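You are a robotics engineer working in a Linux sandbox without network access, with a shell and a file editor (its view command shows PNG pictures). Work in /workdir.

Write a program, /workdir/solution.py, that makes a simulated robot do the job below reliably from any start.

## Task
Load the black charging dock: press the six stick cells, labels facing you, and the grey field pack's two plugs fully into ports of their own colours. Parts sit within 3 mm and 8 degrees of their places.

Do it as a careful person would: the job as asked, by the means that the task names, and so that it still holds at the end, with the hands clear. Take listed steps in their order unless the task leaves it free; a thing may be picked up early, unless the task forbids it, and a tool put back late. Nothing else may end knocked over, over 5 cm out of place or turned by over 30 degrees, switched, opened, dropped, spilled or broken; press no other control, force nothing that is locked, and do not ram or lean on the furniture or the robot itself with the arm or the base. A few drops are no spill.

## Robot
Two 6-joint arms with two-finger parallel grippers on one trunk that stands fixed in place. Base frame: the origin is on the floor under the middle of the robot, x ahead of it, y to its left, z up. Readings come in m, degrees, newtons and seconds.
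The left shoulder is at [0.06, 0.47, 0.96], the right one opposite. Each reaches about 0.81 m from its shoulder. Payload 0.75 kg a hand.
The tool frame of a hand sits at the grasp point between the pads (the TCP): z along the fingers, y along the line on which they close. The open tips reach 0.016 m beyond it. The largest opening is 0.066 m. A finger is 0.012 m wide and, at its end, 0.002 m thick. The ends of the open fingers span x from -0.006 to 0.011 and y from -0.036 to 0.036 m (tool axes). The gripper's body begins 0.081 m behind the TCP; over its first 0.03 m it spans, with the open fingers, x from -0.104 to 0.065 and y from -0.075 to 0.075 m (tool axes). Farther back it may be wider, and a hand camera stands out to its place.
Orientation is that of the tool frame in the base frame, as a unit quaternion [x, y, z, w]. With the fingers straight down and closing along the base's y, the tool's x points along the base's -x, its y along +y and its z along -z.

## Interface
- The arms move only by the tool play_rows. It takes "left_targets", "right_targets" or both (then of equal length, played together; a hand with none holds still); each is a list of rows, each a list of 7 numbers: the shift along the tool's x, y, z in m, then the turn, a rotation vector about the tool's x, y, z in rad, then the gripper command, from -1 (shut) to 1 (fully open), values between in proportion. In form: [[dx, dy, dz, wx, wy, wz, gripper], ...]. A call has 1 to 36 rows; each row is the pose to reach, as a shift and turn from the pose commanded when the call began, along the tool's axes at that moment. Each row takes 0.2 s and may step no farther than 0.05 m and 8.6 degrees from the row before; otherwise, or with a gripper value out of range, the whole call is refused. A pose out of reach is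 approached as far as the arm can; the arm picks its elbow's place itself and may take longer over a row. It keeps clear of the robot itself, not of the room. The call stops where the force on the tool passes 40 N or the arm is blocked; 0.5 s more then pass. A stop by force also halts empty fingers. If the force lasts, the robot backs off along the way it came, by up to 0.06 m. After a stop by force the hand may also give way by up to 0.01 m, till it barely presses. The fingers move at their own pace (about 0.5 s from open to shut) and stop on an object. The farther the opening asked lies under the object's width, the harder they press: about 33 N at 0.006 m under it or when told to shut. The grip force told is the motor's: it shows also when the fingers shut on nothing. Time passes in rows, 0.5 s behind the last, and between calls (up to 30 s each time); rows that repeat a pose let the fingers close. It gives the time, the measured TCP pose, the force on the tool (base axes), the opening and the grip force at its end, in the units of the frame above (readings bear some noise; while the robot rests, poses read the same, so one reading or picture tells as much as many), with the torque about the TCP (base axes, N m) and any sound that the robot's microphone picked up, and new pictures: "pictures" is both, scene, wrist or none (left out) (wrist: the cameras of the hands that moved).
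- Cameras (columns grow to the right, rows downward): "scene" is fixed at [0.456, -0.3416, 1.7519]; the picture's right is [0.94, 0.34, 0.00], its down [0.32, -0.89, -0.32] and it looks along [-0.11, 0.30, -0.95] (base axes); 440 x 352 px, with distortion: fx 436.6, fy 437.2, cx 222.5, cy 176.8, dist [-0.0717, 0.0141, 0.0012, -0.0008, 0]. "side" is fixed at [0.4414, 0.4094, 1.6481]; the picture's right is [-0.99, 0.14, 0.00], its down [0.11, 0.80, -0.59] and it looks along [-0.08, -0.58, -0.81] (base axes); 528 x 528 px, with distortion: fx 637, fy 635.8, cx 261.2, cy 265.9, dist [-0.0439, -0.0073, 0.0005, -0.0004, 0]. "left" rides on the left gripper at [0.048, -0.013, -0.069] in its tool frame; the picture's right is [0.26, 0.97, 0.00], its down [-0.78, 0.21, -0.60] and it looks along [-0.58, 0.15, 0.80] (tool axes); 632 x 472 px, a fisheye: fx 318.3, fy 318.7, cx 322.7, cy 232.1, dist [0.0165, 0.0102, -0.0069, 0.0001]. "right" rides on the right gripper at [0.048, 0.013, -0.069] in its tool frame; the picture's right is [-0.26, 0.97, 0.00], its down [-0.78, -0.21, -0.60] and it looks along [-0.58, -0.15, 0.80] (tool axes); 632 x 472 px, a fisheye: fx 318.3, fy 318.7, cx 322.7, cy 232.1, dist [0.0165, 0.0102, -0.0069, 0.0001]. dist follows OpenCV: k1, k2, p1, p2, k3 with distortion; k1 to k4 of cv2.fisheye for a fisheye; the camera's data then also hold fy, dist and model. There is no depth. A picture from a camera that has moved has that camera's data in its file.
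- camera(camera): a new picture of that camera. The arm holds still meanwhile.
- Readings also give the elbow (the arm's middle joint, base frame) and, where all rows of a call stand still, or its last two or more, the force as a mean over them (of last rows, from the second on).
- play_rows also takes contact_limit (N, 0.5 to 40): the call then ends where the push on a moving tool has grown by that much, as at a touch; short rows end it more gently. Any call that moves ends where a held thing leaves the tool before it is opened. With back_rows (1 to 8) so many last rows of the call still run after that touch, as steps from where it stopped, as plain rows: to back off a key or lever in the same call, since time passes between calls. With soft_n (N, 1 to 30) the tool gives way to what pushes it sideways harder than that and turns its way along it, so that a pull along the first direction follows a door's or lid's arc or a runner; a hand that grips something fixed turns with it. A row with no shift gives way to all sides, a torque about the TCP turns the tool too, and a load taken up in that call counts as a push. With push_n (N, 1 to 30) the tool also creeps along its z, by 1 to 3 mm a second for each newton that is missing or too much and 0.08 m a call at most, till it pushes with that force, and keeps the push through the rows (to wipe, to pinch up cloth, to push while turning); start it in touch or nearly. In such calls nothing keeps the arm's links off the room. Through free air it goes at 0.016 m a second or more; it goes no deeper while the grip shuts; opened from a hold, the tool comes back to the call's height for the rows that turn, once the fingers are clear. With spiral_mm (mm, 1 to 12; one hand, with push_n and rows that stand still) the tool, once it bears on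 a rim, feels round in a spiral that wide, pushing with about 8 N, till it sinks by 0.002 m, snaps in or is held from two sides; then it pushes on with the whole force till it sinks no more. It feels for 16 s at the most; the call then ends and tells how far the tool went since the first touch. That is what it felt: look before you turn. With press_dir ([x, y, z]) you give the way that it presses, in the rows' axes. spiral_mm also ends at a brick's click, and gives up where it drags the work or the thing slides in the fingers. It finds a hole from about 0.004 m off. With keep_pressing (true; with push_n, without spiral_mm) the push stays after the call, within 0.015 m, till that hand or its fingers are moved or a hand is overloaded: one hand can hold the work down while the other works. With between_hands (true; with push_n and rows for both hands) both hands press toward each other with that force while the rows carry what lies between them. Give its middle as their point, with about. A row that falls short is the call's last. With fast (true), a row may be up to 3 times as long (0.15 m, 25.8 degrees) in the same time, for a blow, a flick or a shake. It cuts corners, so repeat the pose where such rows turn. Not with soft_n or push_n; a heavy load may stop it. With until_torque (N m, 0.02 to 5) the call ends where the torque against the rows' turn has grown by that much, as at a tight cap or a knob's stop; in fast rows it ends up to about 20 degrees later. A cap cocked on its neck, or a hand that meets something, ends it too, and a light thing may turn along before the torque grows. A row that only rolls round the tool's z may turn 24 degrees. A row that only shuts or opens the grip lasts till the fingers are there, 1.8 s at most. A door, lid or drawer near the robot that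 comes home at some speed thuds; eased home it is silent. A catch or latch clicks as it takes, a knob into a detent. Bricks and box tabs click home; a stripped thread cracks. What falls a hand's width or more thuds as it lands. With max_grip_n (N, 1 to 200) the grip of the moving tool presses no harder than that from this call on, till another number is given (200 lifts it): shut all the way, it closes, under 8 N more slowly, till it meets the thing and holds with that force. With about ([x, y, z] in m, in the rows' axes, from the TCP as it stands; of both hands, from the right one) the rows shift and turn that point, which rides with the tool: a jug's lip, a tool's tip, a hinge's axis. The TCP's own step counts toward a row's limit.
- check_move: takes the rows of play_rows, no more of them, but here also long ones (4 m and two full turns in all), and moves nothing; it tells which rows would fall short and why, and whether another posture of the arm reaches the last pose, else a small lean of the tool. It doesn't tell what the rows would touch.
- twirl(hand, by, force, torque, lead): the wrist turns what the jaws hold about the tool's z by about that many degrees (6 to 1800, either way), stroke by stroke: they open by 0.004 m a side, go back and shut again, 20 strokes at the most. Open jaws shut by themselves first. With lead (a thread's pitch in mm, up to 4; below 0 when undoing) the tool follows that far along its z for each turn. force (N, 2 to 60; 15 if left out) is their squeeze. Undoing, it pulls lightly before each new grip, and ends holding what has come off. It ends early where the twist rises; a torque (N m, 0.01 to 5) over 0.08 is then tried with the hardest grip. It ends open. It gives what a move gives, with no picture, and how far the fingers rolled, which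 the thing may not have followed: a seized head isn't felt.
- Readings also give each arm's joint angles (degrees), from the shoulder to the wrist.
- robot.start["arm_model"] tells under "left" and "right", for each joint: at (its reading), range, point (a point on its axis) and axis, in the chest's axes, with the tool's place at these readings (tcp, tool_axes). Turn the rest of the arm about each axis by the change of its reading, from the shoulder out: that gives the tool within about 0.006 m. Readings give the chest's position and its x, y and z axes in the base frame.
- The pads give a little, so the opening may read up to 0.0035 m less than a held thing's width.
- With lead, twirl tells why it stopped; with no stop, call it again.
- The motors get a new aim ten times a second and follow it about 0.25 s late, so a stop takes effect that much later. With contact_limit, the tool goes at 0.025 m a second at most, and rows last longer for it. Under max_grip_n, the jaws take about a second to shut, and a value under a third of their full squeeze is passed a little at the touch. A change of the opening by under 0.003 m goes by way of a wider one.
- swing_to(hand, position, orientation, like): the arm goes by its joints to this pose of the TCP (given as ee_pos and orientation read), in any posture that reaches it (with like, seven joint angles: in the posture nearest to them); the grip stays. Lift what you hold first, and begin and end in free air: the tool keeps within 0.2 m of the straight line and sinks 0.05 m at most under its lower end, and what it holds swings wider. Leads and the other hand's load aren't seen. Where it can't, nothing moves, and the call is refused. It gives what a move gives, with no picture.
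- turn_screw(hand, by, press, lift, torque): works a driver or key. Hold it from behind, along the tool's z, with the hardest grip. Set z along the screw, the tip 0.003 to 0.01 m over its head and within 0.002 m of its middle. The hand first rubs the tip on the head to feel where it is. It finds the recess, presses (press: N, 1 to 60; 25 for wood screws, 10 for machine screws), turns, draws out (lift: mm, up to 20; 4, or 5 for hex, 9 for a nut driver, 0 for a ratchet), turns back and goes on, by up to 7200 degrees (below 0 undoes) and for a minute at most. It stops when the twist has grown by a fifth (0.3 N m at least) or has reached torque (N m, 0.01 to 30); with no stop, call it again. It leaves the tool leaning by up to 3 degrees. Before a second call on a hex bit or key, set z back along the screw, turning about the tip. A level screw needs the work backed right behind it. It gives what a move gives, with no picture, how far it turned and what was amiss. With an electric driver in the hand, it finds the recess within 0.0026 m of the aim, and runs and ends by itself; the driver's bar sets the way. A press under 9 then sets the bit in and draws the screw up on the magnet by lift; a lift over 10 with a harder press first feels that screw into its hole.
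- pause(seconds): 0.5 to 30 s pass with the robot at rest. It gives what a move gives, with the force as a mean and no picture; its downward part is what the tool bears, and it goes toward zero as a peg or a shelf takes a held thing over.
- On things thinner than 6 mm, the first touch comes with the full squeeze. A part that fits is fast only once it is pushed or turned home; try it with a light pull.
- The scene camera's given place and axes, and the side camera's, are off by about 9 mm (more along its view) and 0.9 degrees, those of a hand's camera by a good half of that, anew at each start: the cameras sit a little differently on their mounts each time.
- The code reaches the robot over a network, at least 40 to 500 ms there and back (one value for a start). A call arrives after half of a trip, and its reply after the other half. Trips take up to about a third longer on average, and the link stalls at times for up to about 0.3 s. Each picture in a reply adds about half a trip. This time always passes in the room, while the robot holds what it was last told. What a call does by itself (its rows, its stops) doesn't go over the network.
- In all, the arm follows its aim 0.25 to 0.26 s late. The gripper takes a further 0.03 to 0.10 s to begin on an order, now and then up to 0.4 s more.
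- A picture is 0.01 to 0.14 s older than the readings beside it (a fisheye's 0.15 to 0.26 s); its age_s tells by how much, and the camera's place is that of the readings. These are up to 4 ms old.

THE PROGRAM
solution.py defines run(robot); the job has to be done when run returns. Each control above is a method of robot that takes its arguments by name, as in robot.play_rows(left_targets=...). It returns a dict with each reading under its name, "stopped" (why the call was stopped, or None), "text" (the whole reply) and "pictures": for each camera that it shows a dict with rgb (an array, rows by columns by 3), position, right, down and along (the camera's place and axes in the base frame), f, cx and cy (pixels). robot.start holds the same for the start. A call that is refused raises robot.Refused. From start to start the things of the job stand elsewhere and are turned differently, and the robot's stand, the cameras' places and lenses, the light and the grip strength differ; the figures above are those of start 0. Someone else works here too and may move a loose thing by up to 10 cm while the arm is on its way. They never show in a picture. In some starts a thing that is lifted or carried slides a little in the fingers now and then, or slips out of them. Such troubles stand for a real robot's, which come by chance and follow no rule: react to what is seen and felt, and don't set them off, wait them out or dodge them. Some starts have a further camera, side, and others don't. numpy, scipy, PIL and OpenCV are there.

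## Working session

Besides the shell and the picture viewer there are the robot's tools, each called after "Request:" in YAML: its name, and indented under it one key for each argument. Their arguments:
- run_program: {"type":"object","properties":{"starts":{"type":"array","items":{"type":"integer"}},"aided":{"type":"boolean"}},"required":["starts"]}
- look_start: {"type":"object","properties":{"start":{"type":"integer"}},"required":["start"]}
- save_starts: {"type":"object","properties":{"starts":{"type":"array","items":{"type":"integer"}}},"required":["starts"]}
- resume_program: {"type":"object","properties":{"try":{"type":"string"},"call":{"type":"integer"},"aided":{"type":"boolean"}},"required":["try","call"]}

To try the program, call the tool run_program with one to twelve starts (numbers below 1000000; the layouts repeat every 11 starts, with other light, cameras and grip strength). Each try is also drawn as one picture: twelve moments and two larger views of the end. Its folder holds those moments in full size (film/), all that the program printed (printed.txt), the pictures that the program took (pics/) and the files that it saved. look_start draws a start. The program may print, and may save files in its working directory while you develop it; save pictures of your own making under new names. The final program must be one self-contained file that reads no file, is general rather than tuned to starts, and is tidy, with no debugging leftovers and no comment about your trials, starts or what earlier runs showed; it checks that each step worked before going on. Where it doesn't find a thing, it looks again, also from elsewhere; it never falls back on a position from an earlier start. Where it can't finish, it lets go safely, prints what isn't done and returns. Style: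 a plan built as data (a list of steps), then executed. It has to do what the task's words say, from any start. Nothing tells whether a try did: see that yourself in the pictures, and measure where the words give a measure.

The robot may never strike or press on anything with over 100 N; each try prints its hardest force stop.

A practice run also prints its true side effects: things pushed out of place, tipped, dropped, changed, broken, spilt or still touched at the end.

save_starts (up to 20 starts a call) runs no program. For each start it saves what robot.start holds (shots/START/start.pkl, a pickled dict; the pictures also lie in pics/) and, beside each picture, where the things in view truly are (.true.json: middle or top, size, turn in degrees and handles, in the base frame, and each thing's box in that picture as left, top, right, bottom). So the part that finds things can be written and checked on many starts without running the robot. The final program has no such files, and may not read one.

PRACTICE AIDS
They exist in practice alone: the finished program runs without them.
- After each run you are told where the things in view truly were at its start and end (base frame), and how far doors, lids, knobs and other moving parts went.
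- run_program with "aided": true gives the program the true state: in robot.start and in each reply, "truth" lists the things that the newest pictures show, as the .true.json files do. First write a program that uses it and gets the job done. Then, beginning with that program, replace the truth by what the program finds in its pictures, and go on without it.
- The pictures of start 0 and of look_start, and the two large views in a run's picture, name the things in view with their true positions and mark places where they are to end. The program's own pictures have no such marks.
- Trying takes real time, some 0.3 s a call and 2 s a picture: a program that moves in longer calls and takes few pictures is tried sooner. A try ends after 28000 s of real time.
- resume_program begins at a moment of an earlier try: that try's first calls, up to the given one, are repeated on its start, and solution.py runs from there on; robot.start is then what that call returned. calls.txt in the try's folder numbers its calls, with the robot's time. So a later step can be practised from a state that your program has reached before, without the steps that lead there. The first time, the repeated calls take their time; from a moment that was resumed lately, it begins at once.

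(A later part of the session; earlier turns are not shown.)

```bash
cd /workdir; wc -l src/*.py dev/*.py; cat mk.sh
```

```text
   132 src/s0_geometry.py
   309 src/s1_vision.py
   165 src/s2_shapes.py
   223 src/s3_arm.py
   220 src/s4_bench.py
   141 src/s5_survey.py
   182 src/s6_loose.py
   123 src/s7_planner.py
   252 src/s8_steps.py
    78 src/s9_plan.py
   116 dev/ba.py
    38 dev/ba2.py
    35 dev/base0.py
    14 dev/ck.py
    33 dev/e1.py
    40 dev/e2.py
    30 dev/e3.py
    13 dev/f1.py
     7 dev/fv.py
    24 dev/geo.py
    95 dev/hooks.py
    15 dev/k1.py
    11 dev/k2.py
    24 dev/kin0.py
    18 dev/lh.py
    21 dev/lib.py
    32 dev/lp.py
    36 dev/m1.py
    20 dev/m2.py
    49 dev/m3.py
    20 dev/pc.py
    13 dev/pt.py
    11 dev/pv.py
    13 dev/q1.py
    26 dev/r1.py
    13 dev/r2.py
    31 dev/rs.py
    10 dev/show.py
    15 dev/sv.py
    20 dev/t1.py
    20 dev/t2.py
    11 dev/t3.py
    10 dev/t4.py
    27 dev/t5.py
    27 dev/t6.py
    13 dev/t7.py
    40 dev/t8.py
    16 dev/t9.py
     8 dev/tr.py
    46 dev/x1.py
    32 dev/x2.py
    28 dev/x3.py
    19 dev/x4.py
    13 dev/x5.py
    21 dev/x6.py
  2999 total
#!/bin/sh
# mk.sh [experiment file] : development build
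cd /workdir; cat src/s*.py $1 dev/hooks.py > solution.py; python3 -c "import solution"
```

```bash
cd /workdir; cat src/s0*.py src/s2*.py
```

```text
"""Load the charging dock: six stick cells, then the field pack's two plugs.

Lengths are in millimetres.  The bench frame lies on the table under the dock's first port,
with y along the row of ports and z up.  A part's frame lies at the end of its nose, with z
along the part, y across its width and x through its thickness; a cell's label faces -x.
"""
import copy
import functools
import heapq
import itertools
from collections import namedtuple

import cv2
import numpy as np
from scipy.spatial import cKDTree
from scipy.spatial.transform import Rotation


class Setback(Exception):
    """A step did not work out."""


# ---------------------------------------------------------------- geometry

X, Y, Z = np.eye(3)


def frame(rotation=np.eye(3), place=(0, 0, 0)):
    pose = np.eye(4)
    pose[:3, :3], pose[:3, 3] = rotation, place
    return pose


def shift(x, y, z):
    return frame(place=(x, y, z))


def twist(vector):
    """The pose made of a rotation vector and a shift."""
    return frame(cv2.Rodrigues(np.array(vector[:3], float))[0], vector[3:])


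def untwist(pose):
    return np.r_[Rotation.from_matrix(pose[:3, :3]).as_rotvec(), pose[:3, 3]]


def spin(axis, degrees):
    return twist(np.r_[np.multiply(axis, np.radians(degrees)), 0, 0, 0])


def level(x, y, z, yaw):
    return twist((0, 0, yaw, x, y, z))


def tilted(heading, tilt):
    """A tool that points down, raised by tilt toward heading, with its camera on the low side."""
    return spin(Z, heading) @ spin(Y, 180 - tilt)


def inverse(pose):
    return frame(pose[:3, :3].T, -pose[:3, 3] @ pose[:3, :3])


def carry(pose, points):
    return np.asarray(points) @ pose[:3, :3].T + pose[:3, 3]


def unit(vectors):
    return vectors / (np.linalg.norm(vectors, axis=-1, keepdims=True) + 1e-12)


def nearest_rotation(matrix):
    u, _, vt = np.linalg.svd(matrix)
    return u @ vt


def lean_of(pose):
    return np.degrees(np.arccos(np.clip(pose[2, 2], -1, 1)))


def heading_of(pose):
    return np.degrees(np.arctan2(pose[1, 0] - pose[0, 1], pose[0, 0] + pose[1, 1]))


def grid(*axes):
    return np.stack(np.meshgrid(*axes, indexing='ij'), -1).reshape(-1, len(axes))


def span(low, high, step):
    return np.linspace(low, high, max(2, int(np.ceil((high - low) / step)) + 1))


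class Box(namedtuple('Box', 'pose low high')):
    def moved(self, pose):
        return Box(pose @ self.pose, self.low, self.high)

    def grown(self, margin):
        return Box(self.pose, np.subtract(self.low, margin), np.add(self.high, margin))

    def distance(self, points):
        local = carry(inverse(self.pose), points)
        out = np.maximum(self.low - local, local - self.high)
        return np.linalg.norm(np.maximum(out, 0), axis=1) + np.minimum(out.max(1), 0)

    def entry(self, eye, points):
        """What share of the way from the eye to each point lies before the box; inf for a miss."""
        start, ends = carry(inverse(self.pose), eye), carry(inverse(self.pose), points)
        rays = ends - start + 1e-9
        a, b = (self.low - start) / rays, (self.high - start) / rays
        enter, leave = np.minimum(a, b).max(1), np.maximum(a, b).min(1)
        return np.where((enter < leave) & (leave > 0), enter, np.inf)

    def skin(self, step):
        points = grid(*[span(a, b, step) for a, b in zip(self.low, self.high)])
        outer = (np.isclose(points, self.low) | np.isclose(points, self.high)).any(1)
        return carry(self.pose, points[outer])


def block(low, high):
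    return Box(np.eye(4), np.array(low, float), np.array(high, float))


def gaps(points, boxes, far=40.0):
    """The least distance from the points to each box, up to far."""
    found = []
    for box in boxes:
        middle = carry(box.pose, np.add(box.low, box.high) / 2)
        reach = np.abs(box.pose[:3, :3]) @ np.subtract(box.high, box.low) / 2 + far
        near = points[np.abs(points[:, 2] - middle[2]) < reach[2]]
        near = near[(np.abs(near[:, :2] - middle[:2]) < reach[:2]).all(1)]
        found.append(box.distance(near).min(initial=far))
    return np.array(found)


# ---------------------------------------------------------------- shapes of the things

DECK = 23.3                     # height of the dock's and of the rack's top
PORT_PITCH, SLOT_PITCH = 24.0, 32.0
POWER_Y, BALANCE_Y = 150.0, 180.0
SOCKET_HEIGHT = 8.0
SLOT_FLOOR = 4.0
DOCK = block((-31.8, -15.3, 0), (19.2, 194.6, DECK))
SOCKET = block((-4.2, POWER_Y - 8, DECK), (4.2, POWER_Y + 8, DECK + SOCKET_HEIGHT))
RACK = block((-16, -18, 0), (16, 245.5, DECK))
CELL = block((-3.3, -5.8, 0), (3.3, 5.8, 68))
G = dict(ct=6.8, cw=11.4, bev=1.3, top=68., tip=7., collar=14.5, tw=7., tt=4., lw=9.05, l0=29.6, l1=61.5, kt=6.5, kw=11.5,
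         sy=149.8, sw=15.8, st=8.3, sh=8.1, sk=2.55, sx=0.,
         pnt=6.1, pnw=13.6, pnk=1.6, pnl=7.5, pbt=8., pbw=15.5, pbk=2.2, pbz=21.1, pct=7.2, pcw=14.2, pcz=27.4, pr=1.7,
         bnt=3.8, bnw=10., bnl=6.8, bbt=7.6, bbw=14.6, bbz=21.8, br=0.95, lx=40.1, ly=16.8, kx=67.1, ky=21.1, kz=27.)
POWER_PLUG = block((-4, -7.8, 0), (4, 7.8, 28))
BALANCE_PLUG = block((-3.8, -7.3, 0), (3.8, 7.3, 22))
PACK = block((-22, -68, 0), (22, 68, 28))


def footprint(box):
    (x0, y0, _), (x1, y1, _) = box.low, box.high
    return np.array([(x1, y0, 0), (x1, y1, 0), (x0, y1, 0), (x0, y0, 0)])


def dock_edges():
    found = [prism(footprint(DOCK), DECK, -LIGHT, 9, 7, ('top', 'bottom')),
             prism(outline(G['st'], G['sw'], DECK, 0, G['sk']) + (G['sx'], G['sy'], 0), G['sh'], YELLOW, 4, 1.2)]
    ports = [(i * PORT_PITCH, (16.4, 19.3), (4.7, 7.9)) for i in range(6)] + [(BALANCE_Y, (16.6, 19.8), (4.6, 10.7))]
    for y, pad, hole in ports:
        found += [marking(outline(*pad, DECK) + y * Y, Z, VIVID, 4, 3.3),
                  marking(outline(*hole, DECK) + y * Y, Z, -VIVID, 4, 1.7)]
    return np.vstack(found)


def rack_edges():
    return np.vstack([prism(footprint(RACK), DECK, WOOD, 9, 4, ('top', 'bottom')),
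                      marking(outline(6.9, 14.1, DECK) + 196 * Y, Z, -LIGHT, 4, 1.7),
                      marking(outline(4.5, 10.5, DECK) + 230 * Y, Z, -LIGHT, 4, 1.7)])


def cell_edges(colour):
    face, w = -G['ct'] / 2, G['lw'] / 2
    label = [(face, w, G['l0']), (face, -w, G['l0']), (face, -w, G['l1']), (face, w, G['l1'])]
    return np.vstack([marking(label, -X, np.array([0, 1.0, 0, 0]), 2, 1.2),
                      seam(outline(G['kt'], G['kw'], G['collar']), -HUE[colour], 1.5),
                      prism(outline(G['ct'], G['cw'], G['collar'], G['bev']), G['top'] - G['collar'], ANY, 3, 1.5, ('sides', 'top')),
                      prism(outline(G['kt'], G['kw'], G['tip']), G['collar'] - G['tip'], -LIGHT, 1.5, 1.2, ('sides', 'bottom')),
                      prism(outline(G['tt'], G['tw']), G['tip'] - 2, ANY, 1.5, 1.0, ('sides', 'bottom'))])


def lead_edges(radius, z, tone):
    return prism(outline(2 * radius, 2 * radius, z, 0.6 * radius), 4.5, tone, 1.2, 1.0, ('sides',))


def power_plug_edges():
    body = outline(G['pbt'], G['pbw'], G['pnl'], 0, G['pbk'])
    return np.vstack([prism(outline(G['pnt'], G['pnw'], 0, 0, G['pnk']), G['pnl'] - 1, YELLOW, 1.2, 0.8, ('sides', 'bottom')),
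                      prism(body, G['pbz'] - G['pnl'], YELLOW, 1.5, 1.0, ('sides',)),
                      seam(outline(G['pct'], G['pcw'], G['pbz']), YELLOW, 2),
                      prism(outline(G['pct'], G['pcw'], G['pbz'], 0.6), G['pcz'] - G['pbz'], -LIGHT, 2.5, 1.2, ('sides', 'top')),
                      lead_edges(G['pr'], G['pcz'] + 3, -LIGHT)])


def balance_plug_edges():
    return np.vstack([prism(outline(G['bnt'], G['bnw']), G['bnl'] - 2, ANY, 1.2, 0.8, ('sides', 'bottom')),
                      prism(outline(G['bbt'], G['bbw'], G['bnl']), G['bbz'] - G['bnl'], ANY, 1.8, 1.2, creases=True),
                      lead_edges(G['br'], G['bbz'], HUE['red'])])


def pack_edges():
    return np.vstack([prism(outline(2 * G['ky'], 2 * G['kx']), G['kz'], ANY, 6, 3),
                      marking(outline(2 * G['ly'], 2 * G['lx'], G['kz']), Z, -LIGHT, 6, 2)])


# A shape has its edges, its box, the grasps that suit it as (height of the pinch, its depth along
# the fingers, tilts, cost), and probes along its axis as (tint, weight, heights), the first a sure one.
Shape = namedtuple('Shape', 'edges box pinches probes')
LYING = (55, 62, 70, 90, 110)
SHAPES = {colour: Shape(cell_edges(colour), CELL, [(50, 7, range(30, 61, 5), 0), (60, 10, (35, 40, 45, 50), 0.7), (58, 15.5, LYING, 1.5)],
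                        [(colour, 1, (22, 18, 26, 64)), (colour, 0.4, (35, 45, 55)), (colour, -1, (9, 75)), ('dark', 1, (10,))])
          for colour in HUE}
SHAPES['yellow'] = Shape(power_plug_edges(), POWER_PLUG, [(18, 10, range(0, 56, 5), 0), (18, 15, (35, 45) + LYING, 1.5)],
                         [('yellow', 1, (12, 3, 7, 17)), ('dark', 1, (23, 26, 31)), ('yellow', -0.7, (-6, 26)), ('red', -1, (26, 32))])
SHAPES['white'] = Shape(balance_plug_edges(), BALANCE_PLUG, [(17, 10, range(0, 56, 5), 0), (17, 15, (35, 45) + LYING, 1.5)],
                        [('rosy', 1, (23, 25, 28)), ('white', 1, (19, 17, 13, 9)), ('rosy', -1, (20, 18)), ('white', -0.5, (-8,))])

# A site on the dock, the rack or the table takes parts of the named kinds at the listed turns.
# A part's nose is over its rim at the height clear above the seat, and can only pass the height
# catch if it is in the hole.  On the table a part lies flat, with its nose toward heading.
Site = namedtuple('Site', 'name on place takes turns clear catch heading', defaults=(0, 0, None))
PLUG_SITES = [Site('the yellow port', 'dock', (0, POWER_Y - 0.2, DECK + 1.1), ('yellow',), (0,), 7.0, 7.0),
              Site('the white port', 'dock', (0, BALANCE_Y, DECK - 6.4), ('white',), (0, 180), 6.4, 6.4),
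              Site('the wide spare slot', 'rack', (0, 196, DECK - 7.0), ('yellow',), (0, 180), 7.0, 7.0),
              Site('the narrow spare slot', 'rack', (0, 230, DECK - 6.4), ('white',), (0, 180), 6.4, 6.4)]
TABLE_SITES = [Site('the table', 'table', (x, y, 6.5), kinds, (0, 180), heading=heading) for x in (-185, -76)
               for kinds, y, heading in ((tuple(HUE), 110, 90), (tuple(HUE), 40, -90), (('yellow',), 190, -90),
                                         (('yellow',), 215, 30), (('white',), 190, -90), (('white',), 215, 30))]


def dock_probes():
    ports = [i * PORT_PITCH for i in range(6)]
    return ([((x, y, DECK), 'coloured', 1.0) for x in (-5.5, 5.5) for y in ports]
            + [((x, y, DECK), 'bright', -0.4) for x in (-29, 15) for y in range(0, 181, 30)]
            + [((0, y, DECK), 'coloured', -1.0) for y in (-24, 138, BALANCE_Y)]
            + [((x, BALANCE_Y, DECK), 'bright', 1.0) for x in (-5.5, 5.5)]
            + [((0, POWER_Y, DECK + 8), 'yellow', 1.0)])


def rack_probes():
    return ([((0, i * SLOT_PITCH, z), 'coloured', 1.0) for i in range(6) for z in (27, 69)]
            + [((0, i * SLOT_PITCH, 69), 'coloured', -1.0) for i in (-1, 6)]
            + [((x, y, DECK), 'wood', 0.25) for x in (-12, 12) for y in range(-12, 241, 36)]
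            + [((x, y, DECK), 'coloured', -0.2) for x in (-12, 12) for y in (208, 240)])


def pack_probes():
    return ([((x, y, 28), 'dark', 1.0) for x in (-14, 0, 14) for y in (-38, 38)]
            + [((x, y, 28), 'dark', 0.5) for x in (-15, 15) for y in (-20, 0, 20)]
            + [((x, y, 28), 'yellow', 0.7) for x in (-6, 6) for y in range(-28, 29, 8)]
            + [((x, y, 28), tint, -0.5) for x in (-14, 0, 14) for y in (-62, -50, 50, 62) for tint in ('dark', 'wood', 'coloured')])


# The hand, in the tool's frame.  A finger is given by sections: z, least and greatest x, and
# the distances of its inner and outer side from the grip's face.
FINGER = np.array([(16, -1.2, 8.3, 0, 3), (-20, -13.7, 15.8, 3, 17.5), (-40, -20.6, 22, 5, 35), (-81, -30, 30, 5, 40)])
PALM = [block((-104, -75, -111), (65, 75, -81)), block((30, -30, -90), (65, 30, -52)), block((-70, -50, -240), (45, 50, -111))]
EYE = np.array([47.65, 0, -69.5])  # about where the camera is
PALM_POINTS = np.vstack([box.skin(step) for box, step in zip(PALM, (6.5, 6.5, 20))])


def finger_points(width, side, step):
    depths = span(FINGER[-1, 0], FINGER[0, 0], step)
    sections = np.array([np.interp(depths, FINGER[::-1, 0], FINGER[::-1, k]) for k in range(1, 5)]).T
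    return np.vstack([block((x0, width / 2 + y0, z), (x1, width / 2 + y1, z)).skin(step if z > -30 else 2 * step)
                      for z, (x0, x1, y0, y1) in zip(depths, sections)]) * (1, side, 1)


@functools.lru_cache(maxsize=None)
def hand_points(width):
    return np.vstack([PALM_POINTS] + [finger_points(width, side, 2.5) for side in (-1, 1)])


@functools.lru_cache(maxsize=None)
def hand_tree(width):
    return cKDTree(hand_points(width))


def finger_edges(width):
    found = []
    for side in (-1, 1):
        for a, b, outward in (((8.3, 0, 16), (-1.2, 0, 16), Z), ((-1.2, 0, 16), (-20.6, 5.1, -40), -X),
                              ((8.3, 3, 16), (15.8, 17.5, -20), X + 0.3 * Y)):
            a, b = (np.add((a, b), width / 2 * Y)) * (1, side, 1)
            found.append(edge(a, b, outward * (1, side, 1), -LIGHT, 2.5, 2, -Z, -Z, 0.0))
    return np.vstack(found)


def hand_camera(name):
    """The pose of a hand's camera in its tool's frame, as built."""
    s = 1 if name == 'left' else -1
    axes = [(0.256 * s, 0.9667, 0), (-0.776, 0.2056 * s, -0.5964), (-0.5765, 0.1527 * s, 0.8027)]
    return frame(nearest_rotation(np.array(axes).T), (47.65, -12.6 * s, -69.5))
```

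```bash
cd /workdir; cat src/s3*.py src/s4*.py
```

```text
# ---------------------------------------------------------------- the arms

class Linkage:
    """One arm's joints: waist, shoulder, elbow, forearm roll, wrist bend and wrist roll."""

    LOW = np.radians([-170, -100, 17, -170, 10, -170])
    HIGH = np.radians([170, 67, 170, 170, 122, 170])

    def __init__(self, model, chest):
        points = (np.array(model['point'] + [model['tcp']]) + chest) * 1000
        self.shoulder, elbow, wrist, tcp = points[[1, 3, 5, 7]]
        self.upper, self.fore, self.hand = np.linalg.norm([elbow - self.shoulder, wrist - elbow, tcp - wrist], axis=1)
        ahead = unit((wrist - self.shoulder) * (1, 1, 0))
        rise = elbow - self.shoulder
        self.crook = np.arctan2(rise @ ahead, rise[2]) - np.radians(model['at'][1])

    def pose(self, q):
        waist, shoulder, elbow, roll, bend, turn = q
        pitches = np.array([shoulder + self.crook, shoulder + elbow])
        out, up = np.array([np.sin(pitches), np.cos(pitches)]) @ (self.upper, self.fore)
        pose = level(*self.shoulder, waist) @ twist((0, shoulder + elbow, 0, out, 0, up))
        return pose @ level(0, 0, 0, roll) @ twist((0, bend, 0, 0, 0, 0)) @ level(0, 0, self.hand, turn)

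    def joints(self, pose):
        """The joint angles for a tool pose; out of reach, the elbow comes out straight."""
        x, y, up = carry(pose, (0, 0, -self.hand)) - self.shoulder
        out, waist = np.hypot(x, y), np.arctan2(y, x)
        fold = np.arccos(np.clip((out ** 2 + up ** 2 - self.upper ** 2 - self.fore ** 2)
                                 / (2 * self.upper * self.fore), -1, 1))
        pitch = np.arctan2(out, up) - np.arctan2(self.fore * np.sin(fold), self.upper + self.fore * np.cos(fold))
        r = (level(0, 0, 0, waist) @ twist((0, pitch + fold, 0, 0, 0, 0)))[:3, :3].T @ pose[:3, :3]
        return np.array([waist, pitch - self.crook, fold + self.crook, np.arctan2(r[1, 2], r[0, 2]),
                         np.arccos(np.clip(r[2, 2], -1, 1)), np.arctan2(r[2, 1], -r[2, 0])])

    def slack(self, q):
        """Degrees to the nearest joint limit."""
        return np.degrees(np.minimum(q - self.LOW, self.HIGH - q).min())


class Calibration:
    """A Kalman filter for where the bench, the rack, the tools and their cameras truly are."""

    BENCH, RACK = slice(0, 4), slice(4, 8)
    OFFSETS = {'left': slice(8, 14), 'right': slice(26, 32)}
    PLAY = {'left': slice(14, 20), 'right': slice(32, 38)}
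    MOUNT = {'left': slice(20, 26), 'right': slice(38, 44)}
    PLAY_SIZE = np.radians([0.1, 0.15, 0.15, 0.3, 0.3, 0.3])

    def __init__(self):
        arm = np.r_[np.radians([1.3, 1.3, 1.3, 2.3, 2.3, 2.3]), self.PLAY_SIZE, np.radians([0.6] * 3), [4.5] * 3]
        self.state = np.zeros(44)
        self.covariance = np.diag(np.r_[14, 14, 16, 0.04, 4, 4, 0.3, 0.03, arm, arm] ** 2)

    def loosen(self, name, travel):
        """Forget the joints' play as an arm travels."""
        keep, part = np.ones(44), self.PLAY[name]
        keep[part] = 0.8 * np.exp(-travel / 0.5)
        self.state *= keep
        self.covariance *= np.outer(keep, keep)
        self.covariance[part, part] += np.diag((1 - keep[part] ** 2) * self.PLAY_SIZE ** 2)

    def expect(self, measure):
        """The mean of a function of the state and the root of its covariance."""
        mean, slopes = slopes_of(measure, self.state, np.linalg.cholesky(self.covariance))
        return mean, np.linalg.cholesky(slopes @ slopes.T)

    def absorb(self, measure, result):
        """Take over a fit whose prior came from expect."""
        root = np.linalg.cholesky(self.covariance)
        for _ in range(3):
            mean, slopes = slopes_of(measure, self.state, root)
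            back = np.linalg.pinv(slopes)
            self.state = self.state + root @ back @ (result.state - mean)
        kept = root @ np.c_[np.eye(44) - back @ slopes, back @ result.spread]
        self.covariance = kept @ kept.T


class Hand:
    """An arm with its gripper and camera; poses are true ones, in the bench frame."""

    # Reading minus command of a joint at rest is SAG, less DRAG times the way it last moved.
    SAG = np.radians([0.0, 1.3, 0.4, 0.25, 0.05, 0.0])
    DRAG = np.radians([0.12, 1.15, 0.2, 0.0, 0.05, 0.15])
    WIDEST = 66.0

    def __init__(self, robot, name, calibration):
        self.robot, self.name, self.calibration = robot, name, calibration
        self.linkage = Linkage(robot.start['arm_model'][name], np.array(robot.start['chest position']))
        self.built_camera = hand_camera(name)
        self.heard = False
        self.read(robot.start)
        self.aim, self.way, self.looked = self.q.copy(), np.zeros(6), self.q.copy()
        self.opening, self.part, self.pad, self.in_step = self.WIDEST, None, None, False

    def read(self, reply):
        turn = Rotation.from_quat(reply[self.name + '_orientation']).as_matrix()
        self.q = self.linkage.joints(frame(turn, np.array(reply[self.name + '_ee_pos']) * 1000))
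        self.width = reply[self.name + '_width'] * 1000
        self.reply = reply
        self.heard |= 'snap' in reply['text'] or 'click' in reply['text']

    def errors(self, state):
        return state[Calibration.OFFSETS[self.name]] + state[Calibration.PLAY[self.name]]

    def tool(self, q=None, state=None):
        state = self.calibration.state if state is None else state
        q = self.q if q is None else q
        return inverse(level(*state[Calibration.BENCH])) @ self.linkage.pose(q + self.errors(state))

    def mount(self, state=None):
        state = self.calibration.state if state is None else state
        return self.built_camera @ twist(state[Calibration.MOUNT[self.name]])

    def joints(self, pose):
        state = self.calibration.state
        return self.linkage.joints(level(*state[Calibration.BENCH]) @ pose) - self.errors(state)

    def slack(self, pose):
        """How far a pose is inside the arm's range, in degrees; negative if it is outside."""
        return self.linkage.slack(self.joints(pose))

    def raised(self, q, height):
        """These joint angles with the shoulder drawn back until the tool is that high."""
        q = q.copy()
        while self.tool(q)[2, 3] < height and q[1] > -1:
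            q[1] -= 0.01
        return q

    def picture(self):
        view = View(self.robot.camera(camera=self.name)['pictures'][self.name])
        view.pose, view.q = self.tool() @ self.mount(), self.q
        return view

    def cover_fingers(self, view):
        for side in (-1, 1):
            view.cover(carry(inverse(self.mount()), finger_points(self.width, side, 12)))

    def swing(self, q):
        """Go by the joints, in free air; afterwards the commanded pose is known exactly."""
        pose = self.linkage.pose(q)
        self.read(self.robot.swing_to(hand=self.name, position=(pose[:3, 3] / 1000).tolist(),
                                      orientation=Rotation.from_matrix(pose[:3, :3]).as_quat().tolist()))
        self.aim, self.in_step = q.copy(), not self.reply['stopped']

    def play(self, aims, pace=28.0, **options):
        """Command these joint angles in turn, at pace mm a row; False if the robot stopped."""
        path = [self.aim]
        for aim in aims:
            change = np.abs(aim - path[-1])
            travel = np.linalg.norm((self.linkage.pose(aim) - self.linkage.pose(path[-1]))[:3, 3])
            count = int(max(travel / pace, np.degrees(change.sum()) / 8, change[:3].sum() * 800 / 48)) + 1
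            path += list(np.linspace(path[-1], aim, count + 1)[1:])
        grip = float(np.clip(2 * self.opening / self.WIDEST - 1, -1, 1))
        for first in range(1, len(path), 36):
            back = inverse(self.linkage.pose(self.aim))
            steps = [untwist(back @ self.linkage.pose(q)) for q in path[first:first + 36]]
            rows = [[*(step[3:] / 1000).tolist(), *step[:3].tolist(), grip] for step in steps]
            self.read(self.robot.play_rows(**{self.name + '_targets': rows}, **options))
            self.aim = path[first + len(rows) - 1]
            if self.reply['stopped']:
                self.aim, self.in_step = self.q - self.SAG, False
                return False
        return True

    def go(self, goals, pace=28.0, **options):
        """Move through joint angles, taking up each joint's friction before it has to move."""
        aims, q = [], self.q
        for goal in goals:
            way = np.where(np.abs(goal - q) > np.radians(0.15), np.sign(goal - q), self.way)
            lag = self.SAG - way * self.DRAG
            if way[1] != self.way[1]:
                aims += [q - lag] * 2
            aims.append(goal - lag)
            q, self.way = goal, way
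        return self.play(aims + aims[-1:], pace, **options)

    def glide(self, poses, pace=10.0, **options):
        """Move the tool along straight lines through these poses."""
        goals, start = [], self.tool()
        for pose in poses:
            change = untwist(inverse(start) @ pose)
            count = int(np.linalg.norm(change[3:]) / 15) + 1
            goals += [self.joints(start @ twist(change * k / count)) for k in range(1, count + 1)]
            start = pose
        return self.go(goals, pace, **options)

    def steer(self, point, target, rounds=4):
        """Bend the wrist until a point of the tool will pass through target as the shoulder moves.

        The wrist trembles, so its lag is averaged.  Returns the shoulder's turn left to go.
        """
        lags, free = [], [1, 3, 4]
        for _ in range(rounds):
            lags.append(self.q - self.aim)
            change = np.zeros(6)
            for _ in range(2):
                here, slopes = slopes_of(lambda q: carry(self.tool(q), point),
                                         self.aim + np.mean(lags, 0) + change, 0.01 * np.eye(6)[:, free])
                change[free] += 0.01 * np.linalg.solve(slopes.T @ slopes + 0.01 * np.eye(3), slopes.T @ (target - here))
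            self.play([self.aim + np.clip(change, -0.03, 0.03) * (0, 0, 0, 1, 1, 0)])
        return change[1]

    def grip(self, opening, **options):
        self.opening = opening
        self.play([self.aim] * 4, **options)

    def load(self):
        """The pose of the held part."""
        return self.tool() @ self.mount() @ self.part.grasp

    def squared(self, grasp):
        """A grasp with the part's faces flat on the pads and midway between them."""
        held = self.mount() @ grasp
        pinch = carry(inverse(held), self.pad) * Z
        normal = max(*held[:3, :2].T, *-held[:3, :2].T, key=lambda axis: axis[1])
        turn = twist(np.r_[np.cross(normal, Y), 0, 0, 0])[:3, :3] @ held[:3, :3]
        return inverse(self.mount()) @ frame(turn, carry(held, pinch) * (1, 0, 1) - turn @ pinch)

    def carrying_to(self, pose):
        """The tool pose that brings the held part to a pose."""
        return pose @ inverse(self.mount() @ self.part.grasp)


# ---------------------------------------------------------------- what is known of the bench

OVER_LEADS = 105        # a tool this high passes over the plugs' leads


class Part:
    """A cell or a plug.  Held, grasp is its pose in the hand camera's frame; else pose is its place."""

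    def __init__(self, kind, pose=None, site=None, turn=0):
        self.kind, self.pose, self.site, self.turn, self.grasp = kind, pose, site, turn, None
        self.name = kind + (' cell' if kind in HUE else ' plug')
        self.last_seen, self.failures, self.leads = np.array([-130.0, 220, 0]), [], None
        self.edges, self.box, self.pinches, self.probes = SHAPES[kind]

    def lose(self, near):
        self.pose, self.site, self.grasp, self.last_seen = None, None, None, near[:3, 3] * (1, 1, 0)

    def racked(self):
        return self.site is not None and self.site.on == 'rack'

    def docked(self):
        return self.site is not None and self.site.on == 'dock'


class Bench:
    """The two hands, the dock, the rack and the loose parts."""

    DOCK_EDGES, RACK_EDGES = dock_edges(), rack_edges()
    # Beside and behind the work area other things stand, so the hands keep high there.
    UNSEEN = [block((-170, -700, 0), (600, -135, 155)), block((110, -700, 0), (600, 900, 155))]

    def __init__(self, robot):
        self.robot, self.calibration = robot, Calibration()
        self.hands = [Hand(robot, name, self.calibration) for name in ('right', 'left')]
        self.cells, self.plugs, self.sites, self.views = [], [Part('yellow'), Part('white')], list(PLUG_SITES), []
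        self.rack_found, self.pack, self.busy = False, None, None

    def rack(self):
        return level(*self.calibration.state[Calibration.RACK])

    def seat(self, site, turn):
        lie = np.eye(4) if site.heading is None else spin(Z, site.heading) @ spin(Y, -90)
        return (self.rack() if site.on == 'rack' else np.eye(4)) @ shift(*site.place) @ lie @ spin(Z, turn)

    def standing(self):
        return [part for part in self.cells + self.plugs if part.pose is not None and part.grasp is None]

    def free_spots(self, part):
        """The sites and turns at which a part could be put, ports first."""
        taken = {other.site for other in self.standing() if other is not part}
        return [(site, turn) for site in sorted(self.sites, key=lambda site: site.on)
                if part.kind in site.takes and site not in taken for turn in site.turns]

    def boxes(self, but=None):
        fixed = [DOCK, SOCKET] + [RACK.moved(self.rack())] * self.rack_found
        fixed += [] if self.pack is None else [PACK.moved(self.pack)]
        return fixed + [part.box.moved(part.pose) for part in self.standing() if part is not but]

    def ground(self):
        """The table and the keep-out zones; the table steps down before a part that lies below its top."""
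        lows = [carry(part.pose, part.box.skin(30)) for part in self.cells + self.plugs if part.pose is not None]
        lows = [points for points in lows if points[:, 2].min() < -6]
        step = max((points[:, 0].mean() + 28 for points in lows), default=-900)
        depth = min((points[:, 2].min() for points in lows), default=0)
        return self.UNSEEN + [block((step, -900, -200), (900, 900, 0)), block((-900, -900, -200), (900, 900, depth))]

    def unhidden(self, view, edges, pose, boxes):
        points = carry(pose, edges[:, POINT])
        hidden = np.zeros(len(edges), bool)
        for box in boxes:
            hidden |= box.entry(view.pose[:3, 3], points) < 1
        return edges[~hidden]

    def lock(self, hand, view):
        """Fit a hand's picture to the dock and the rack, and learn from it; False if it fails."""
        self.calibration.loosen(hand.name, np.abs(view.q - hand.looked).max())
        hand.looked = view.q
        guess = view.pose = hand.tool(view.q) @ hand.mount()

        def measure(state):
            return np.r_[untwist(inverse(guess) @ hand.tool(view.q, state) @ hand.mount(state)), state[Calibration.RACK]]

        parts = [part.box.grown(1).moved(part.pose) for part in self.standing()]
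        targets = [Target(view, self.unhidden(view, self.DOCK_EDGES, np.eye(4), parts + [SOCKET.grown(-1.5)]),
                          lambda x: inverse(guess @ twist(x[:6])))]
        if self.rack_found:
            targets.append(Target(view, self.unhidden(view, self.RACK_EDGES, self.rack(), parts + [DOCK]),
                                  lambda x: inverse(guess @ twist(x[:6])) @ level(*x[6:])))
            for cell in self.cells:
                if cell.racked():
                    seat = inverse(self.rack()) @ cell.pose
                    others = [box.grown(0.5) for box in self.boxes(but=cell)]
                    targets.append(Target(view, self.unhidden(view, cell.edges, cell.pose, others)[::2],
                                          lambda x, seat=seat: inverse(guess @ twist(x[:6])) @ level(*x[6:]) @ seat))
        mean, spread = self.calibration.expect(measure)
        result = track(targets, mean, spread)
        if np.linalg.norm(spread[3:6]) > 9 or agreement(result) < 0.6:
            _, place = find(view, dock_probes(), (0, 0, 0), (70, 70), (-24, -12, 0, 12, 24))
            fitted = guess @ twist(result.state[:6])
            rivals = [inverse(level(*place)) @ guess] + [shift(0, k * PORT_PITCH, 0) @ fitted for k in (-1, 1)]
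            result = max([result] + [track(targets, mean, spread, np.r_[untwist(inverse(guess) @ pose), mean[6:]],
                                           3, 0.3 * spread) for pose in rivals], key=agreement)
        view.result, view.targets = result, targets
        if agreement(result) < 0.55:
            return False
        before = self.rack()
        self.calibration.absorb(measure, result)
        for part in self.standing():
            if part.racked():
                part.pose = self.rack() @ inverse(before) @ part.pose
        view.pose = guess @ twist(result.state[:6])
        return True

    def fit_fingers(self, hand, views):
        """Find how the camera sits on its hand from the open fingers' outline."""
        view = copy.copy(views[0])
        view.image, view.mask = np.max([v.image for v in views], 0), view.rim

        def measure(state):
            return state[Calibration.MOUNT[hand.name]]

        target = Target(view, finger_edges(hand.width), lambda x: inverse(hand.built_camera @ twist(x)))
        result = track([target], *self.calibration.expect(measure), count=4)
        view.result, view.targets = result, [target]
        hand.finger_view = view
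        if result.hits[0] < 0.45 * result.sought[0]:
            return False
        self.calibration.absorb(measure, result)
        return True

    def viewpoint(self, hand, target, heading, lean, distance):
        """A reachable tool pose that sees a point as nearly as asked, and how far off that is."""
        options = grid([0, -15, 15, -30, 30, -50, 50, -75, 75, -105, 105], [0, 10, -10, 20, -20, 30], [1, 1.1, 1.25, 1.5, 1.9, 2.4, 3])
        costs = np.abs(options[:, 0]) / 30 + np.abs(options[:, 1]) / 15 + 3 * np.log(options[:, 2])
        for cost, turn, more, farther in sorted(zip(costs, *options.T)):
            sight = tilted(heading + turn, lean + more)
            pose = sight @ spin(Y, 12)
            pose[:3, 3] = target - distance * farther * sight[:3, 2] - pose[:3, :3] @ hand.mount()[:3, 3]
            if lean + more < 72 and pose[2, 3] > OVER_LEADS - 8 and hand.slack(pose) > 8 and self.clearance(hand, pose) > 25:
                return cost, pose
        return np.inf, None

    def clearance(self, hand, pose, opening=None, load=None, but=None):
        """The least distance from a hand at a tool pose, and from its load, to anything else."""
        points = hand_points(round(max(hand.width, hand.opening) if opening is None else opening))
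        if hand.part and opening is None:
            load, but = hand.part.box.moved(hand.mount() @ hand.part.grasp), hand.part
        points = carry(pose, points if load is None else np.vstack([points, load.skin(4)]))
        return gaps(points, self.boxes(but) + self.ground()).min()

    def travel(self, hand, pose):
        """Lift by the shoulder as far as needed, move over and come down to a pose."""
        if self.busy not in (None, hand):
            self.park(self.busy)
        self.busy = hand
        ends = hand.q, hand.joints(pose)
        wanted = min(22, *(self.clearance(hand, hand.tool(q)) - 1.5 for q in ends))
        far = np.linalg.norm((pose - hand.tool())[:2, 3]) > 25
        for height in (far * (65 if hand.part else OVER_LEADS), 90 if hand.part else 120, 135, 160, 190, 225, 270):
            first, last = (hand.raised(q, height) for q in ends)
            count = int(np.abs(last - first).max() / 0.04) + 2
            if all(self.clearance(hand, hand.tool(q)) >= wanted for q in np.linspace(first, last, count)):
                break
        if not hand.in_step:
            hand.go([hand.raised(first, 170)])
            hand.swing(hand.q - hand.SAG)
        above = hand.raised(last, pose[2, 3] + 8)
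        if not hand.go([first, first, above, above, ends[1]]):
            raise Setback(f'the {hand.name} arm was stopped: {hand.reply["stopped"]}')

    def park(self, hand):
        side = np.sign(hand.linkage.shoulder[1])
        rest = shift(*hand.linkage.shoulder + (215, -50 * side, 190)) @ tilted(0, 0)
        rest = inverse(level(*self.calibration.state[Calibration.BENCH])) @ rest
        if np.linalg.norm((rest - hand.tool())[:3, 3]) > 50:
            self.travel(hand, rest)
        self.busy = None

    def look(self, hand):
        """Take a picture with a hand's camera, follow its load and lock on to the bench."""
        view = hand.picture()
        hand.cover_fingers(view)
        view.holds = bool(hand.part) and self.follow_load(hand, view)
        view.locked = self.lock(hand, view)
        return view

    def follow_load(self, hand, view):
        """Find how the held part lies in the fingers; it may have slid or swung between them."""
        part, pinch = hand.part, inverse(hand.mount()) @ shift(*hand.pad)
        grasp = hand.squared(part.grasp)
        others = [other.box.grown(1.5).moved(other.pose) for other in self.standing()]
        target = Target(view, self.unhidden(view, part.edges, hand.load(), others),
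                        lambda x: pinch @ twist(x) @ inverse(pinch) @ grasp)
        result = track([target], np.zeros(6), np.diag([0.015, 0.035, 0.015, 0.9, 0.4, 0.9]), count=2)
        if agreement(result) < 0.62:
            slid = max((track([target], np.array([0, swing, 0, 0, 0, 0]), np.diag([0.03, 0.15, 0.03, 4, 0.6, 4]))
                        for swing in np.radians([0, -20, 20, -40, 40])), key=lambda found: found.hits[0])
            result = slid if slid.hits[0] > 1.25 * result.hits[0] + 3 and agreement(slid) > 0.55 else result
        view.load = (part.edges, target.place(result.state), result, view.mask.copy())
        found = agreement(result) > 0.4 and hand.width > 3.5
        if found:
            part.grasp = target.place(result.state)
        view.cover(carry(part.grasp, part.box.skin(12)))
        return found

    def refit(self, part, views, pose, spread, count=2, pivot=15):
        """Fit a standing part near a pose: the pose found and the share of its edges that agree."""
        boxes = [box.grown(0.3) for box in self.boxes(but=part)]
        middle = shift(0, 0, pivot)
        aim_error = 0.003 if len(views) > 1 else 1e-5
        targets = [Target(view, self.unhidden(view, part.edges, pose, boxes),
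                          lambda x, k=k, seen=inverse(view.pose) @ pose @ middle:
                          twist((*x[6 + 2 * k:8 + 2 * k], 0, 0, 0, 0)) @ seen @ twist(x[:6]) @ inverse(middle))
                   for k, view in enumerate(views)]
        spread = np.diag(np.r_[spread, [aim_error] * 2 * len(views)])
        result = track(targets, np.zeros(len(spread)), spread, count=count, roam=spread[:, :6])
        self.last = targets, result
        return pose @ middle @ twist(result.state[:6]) @ inverse(middle), agreement(result)
```

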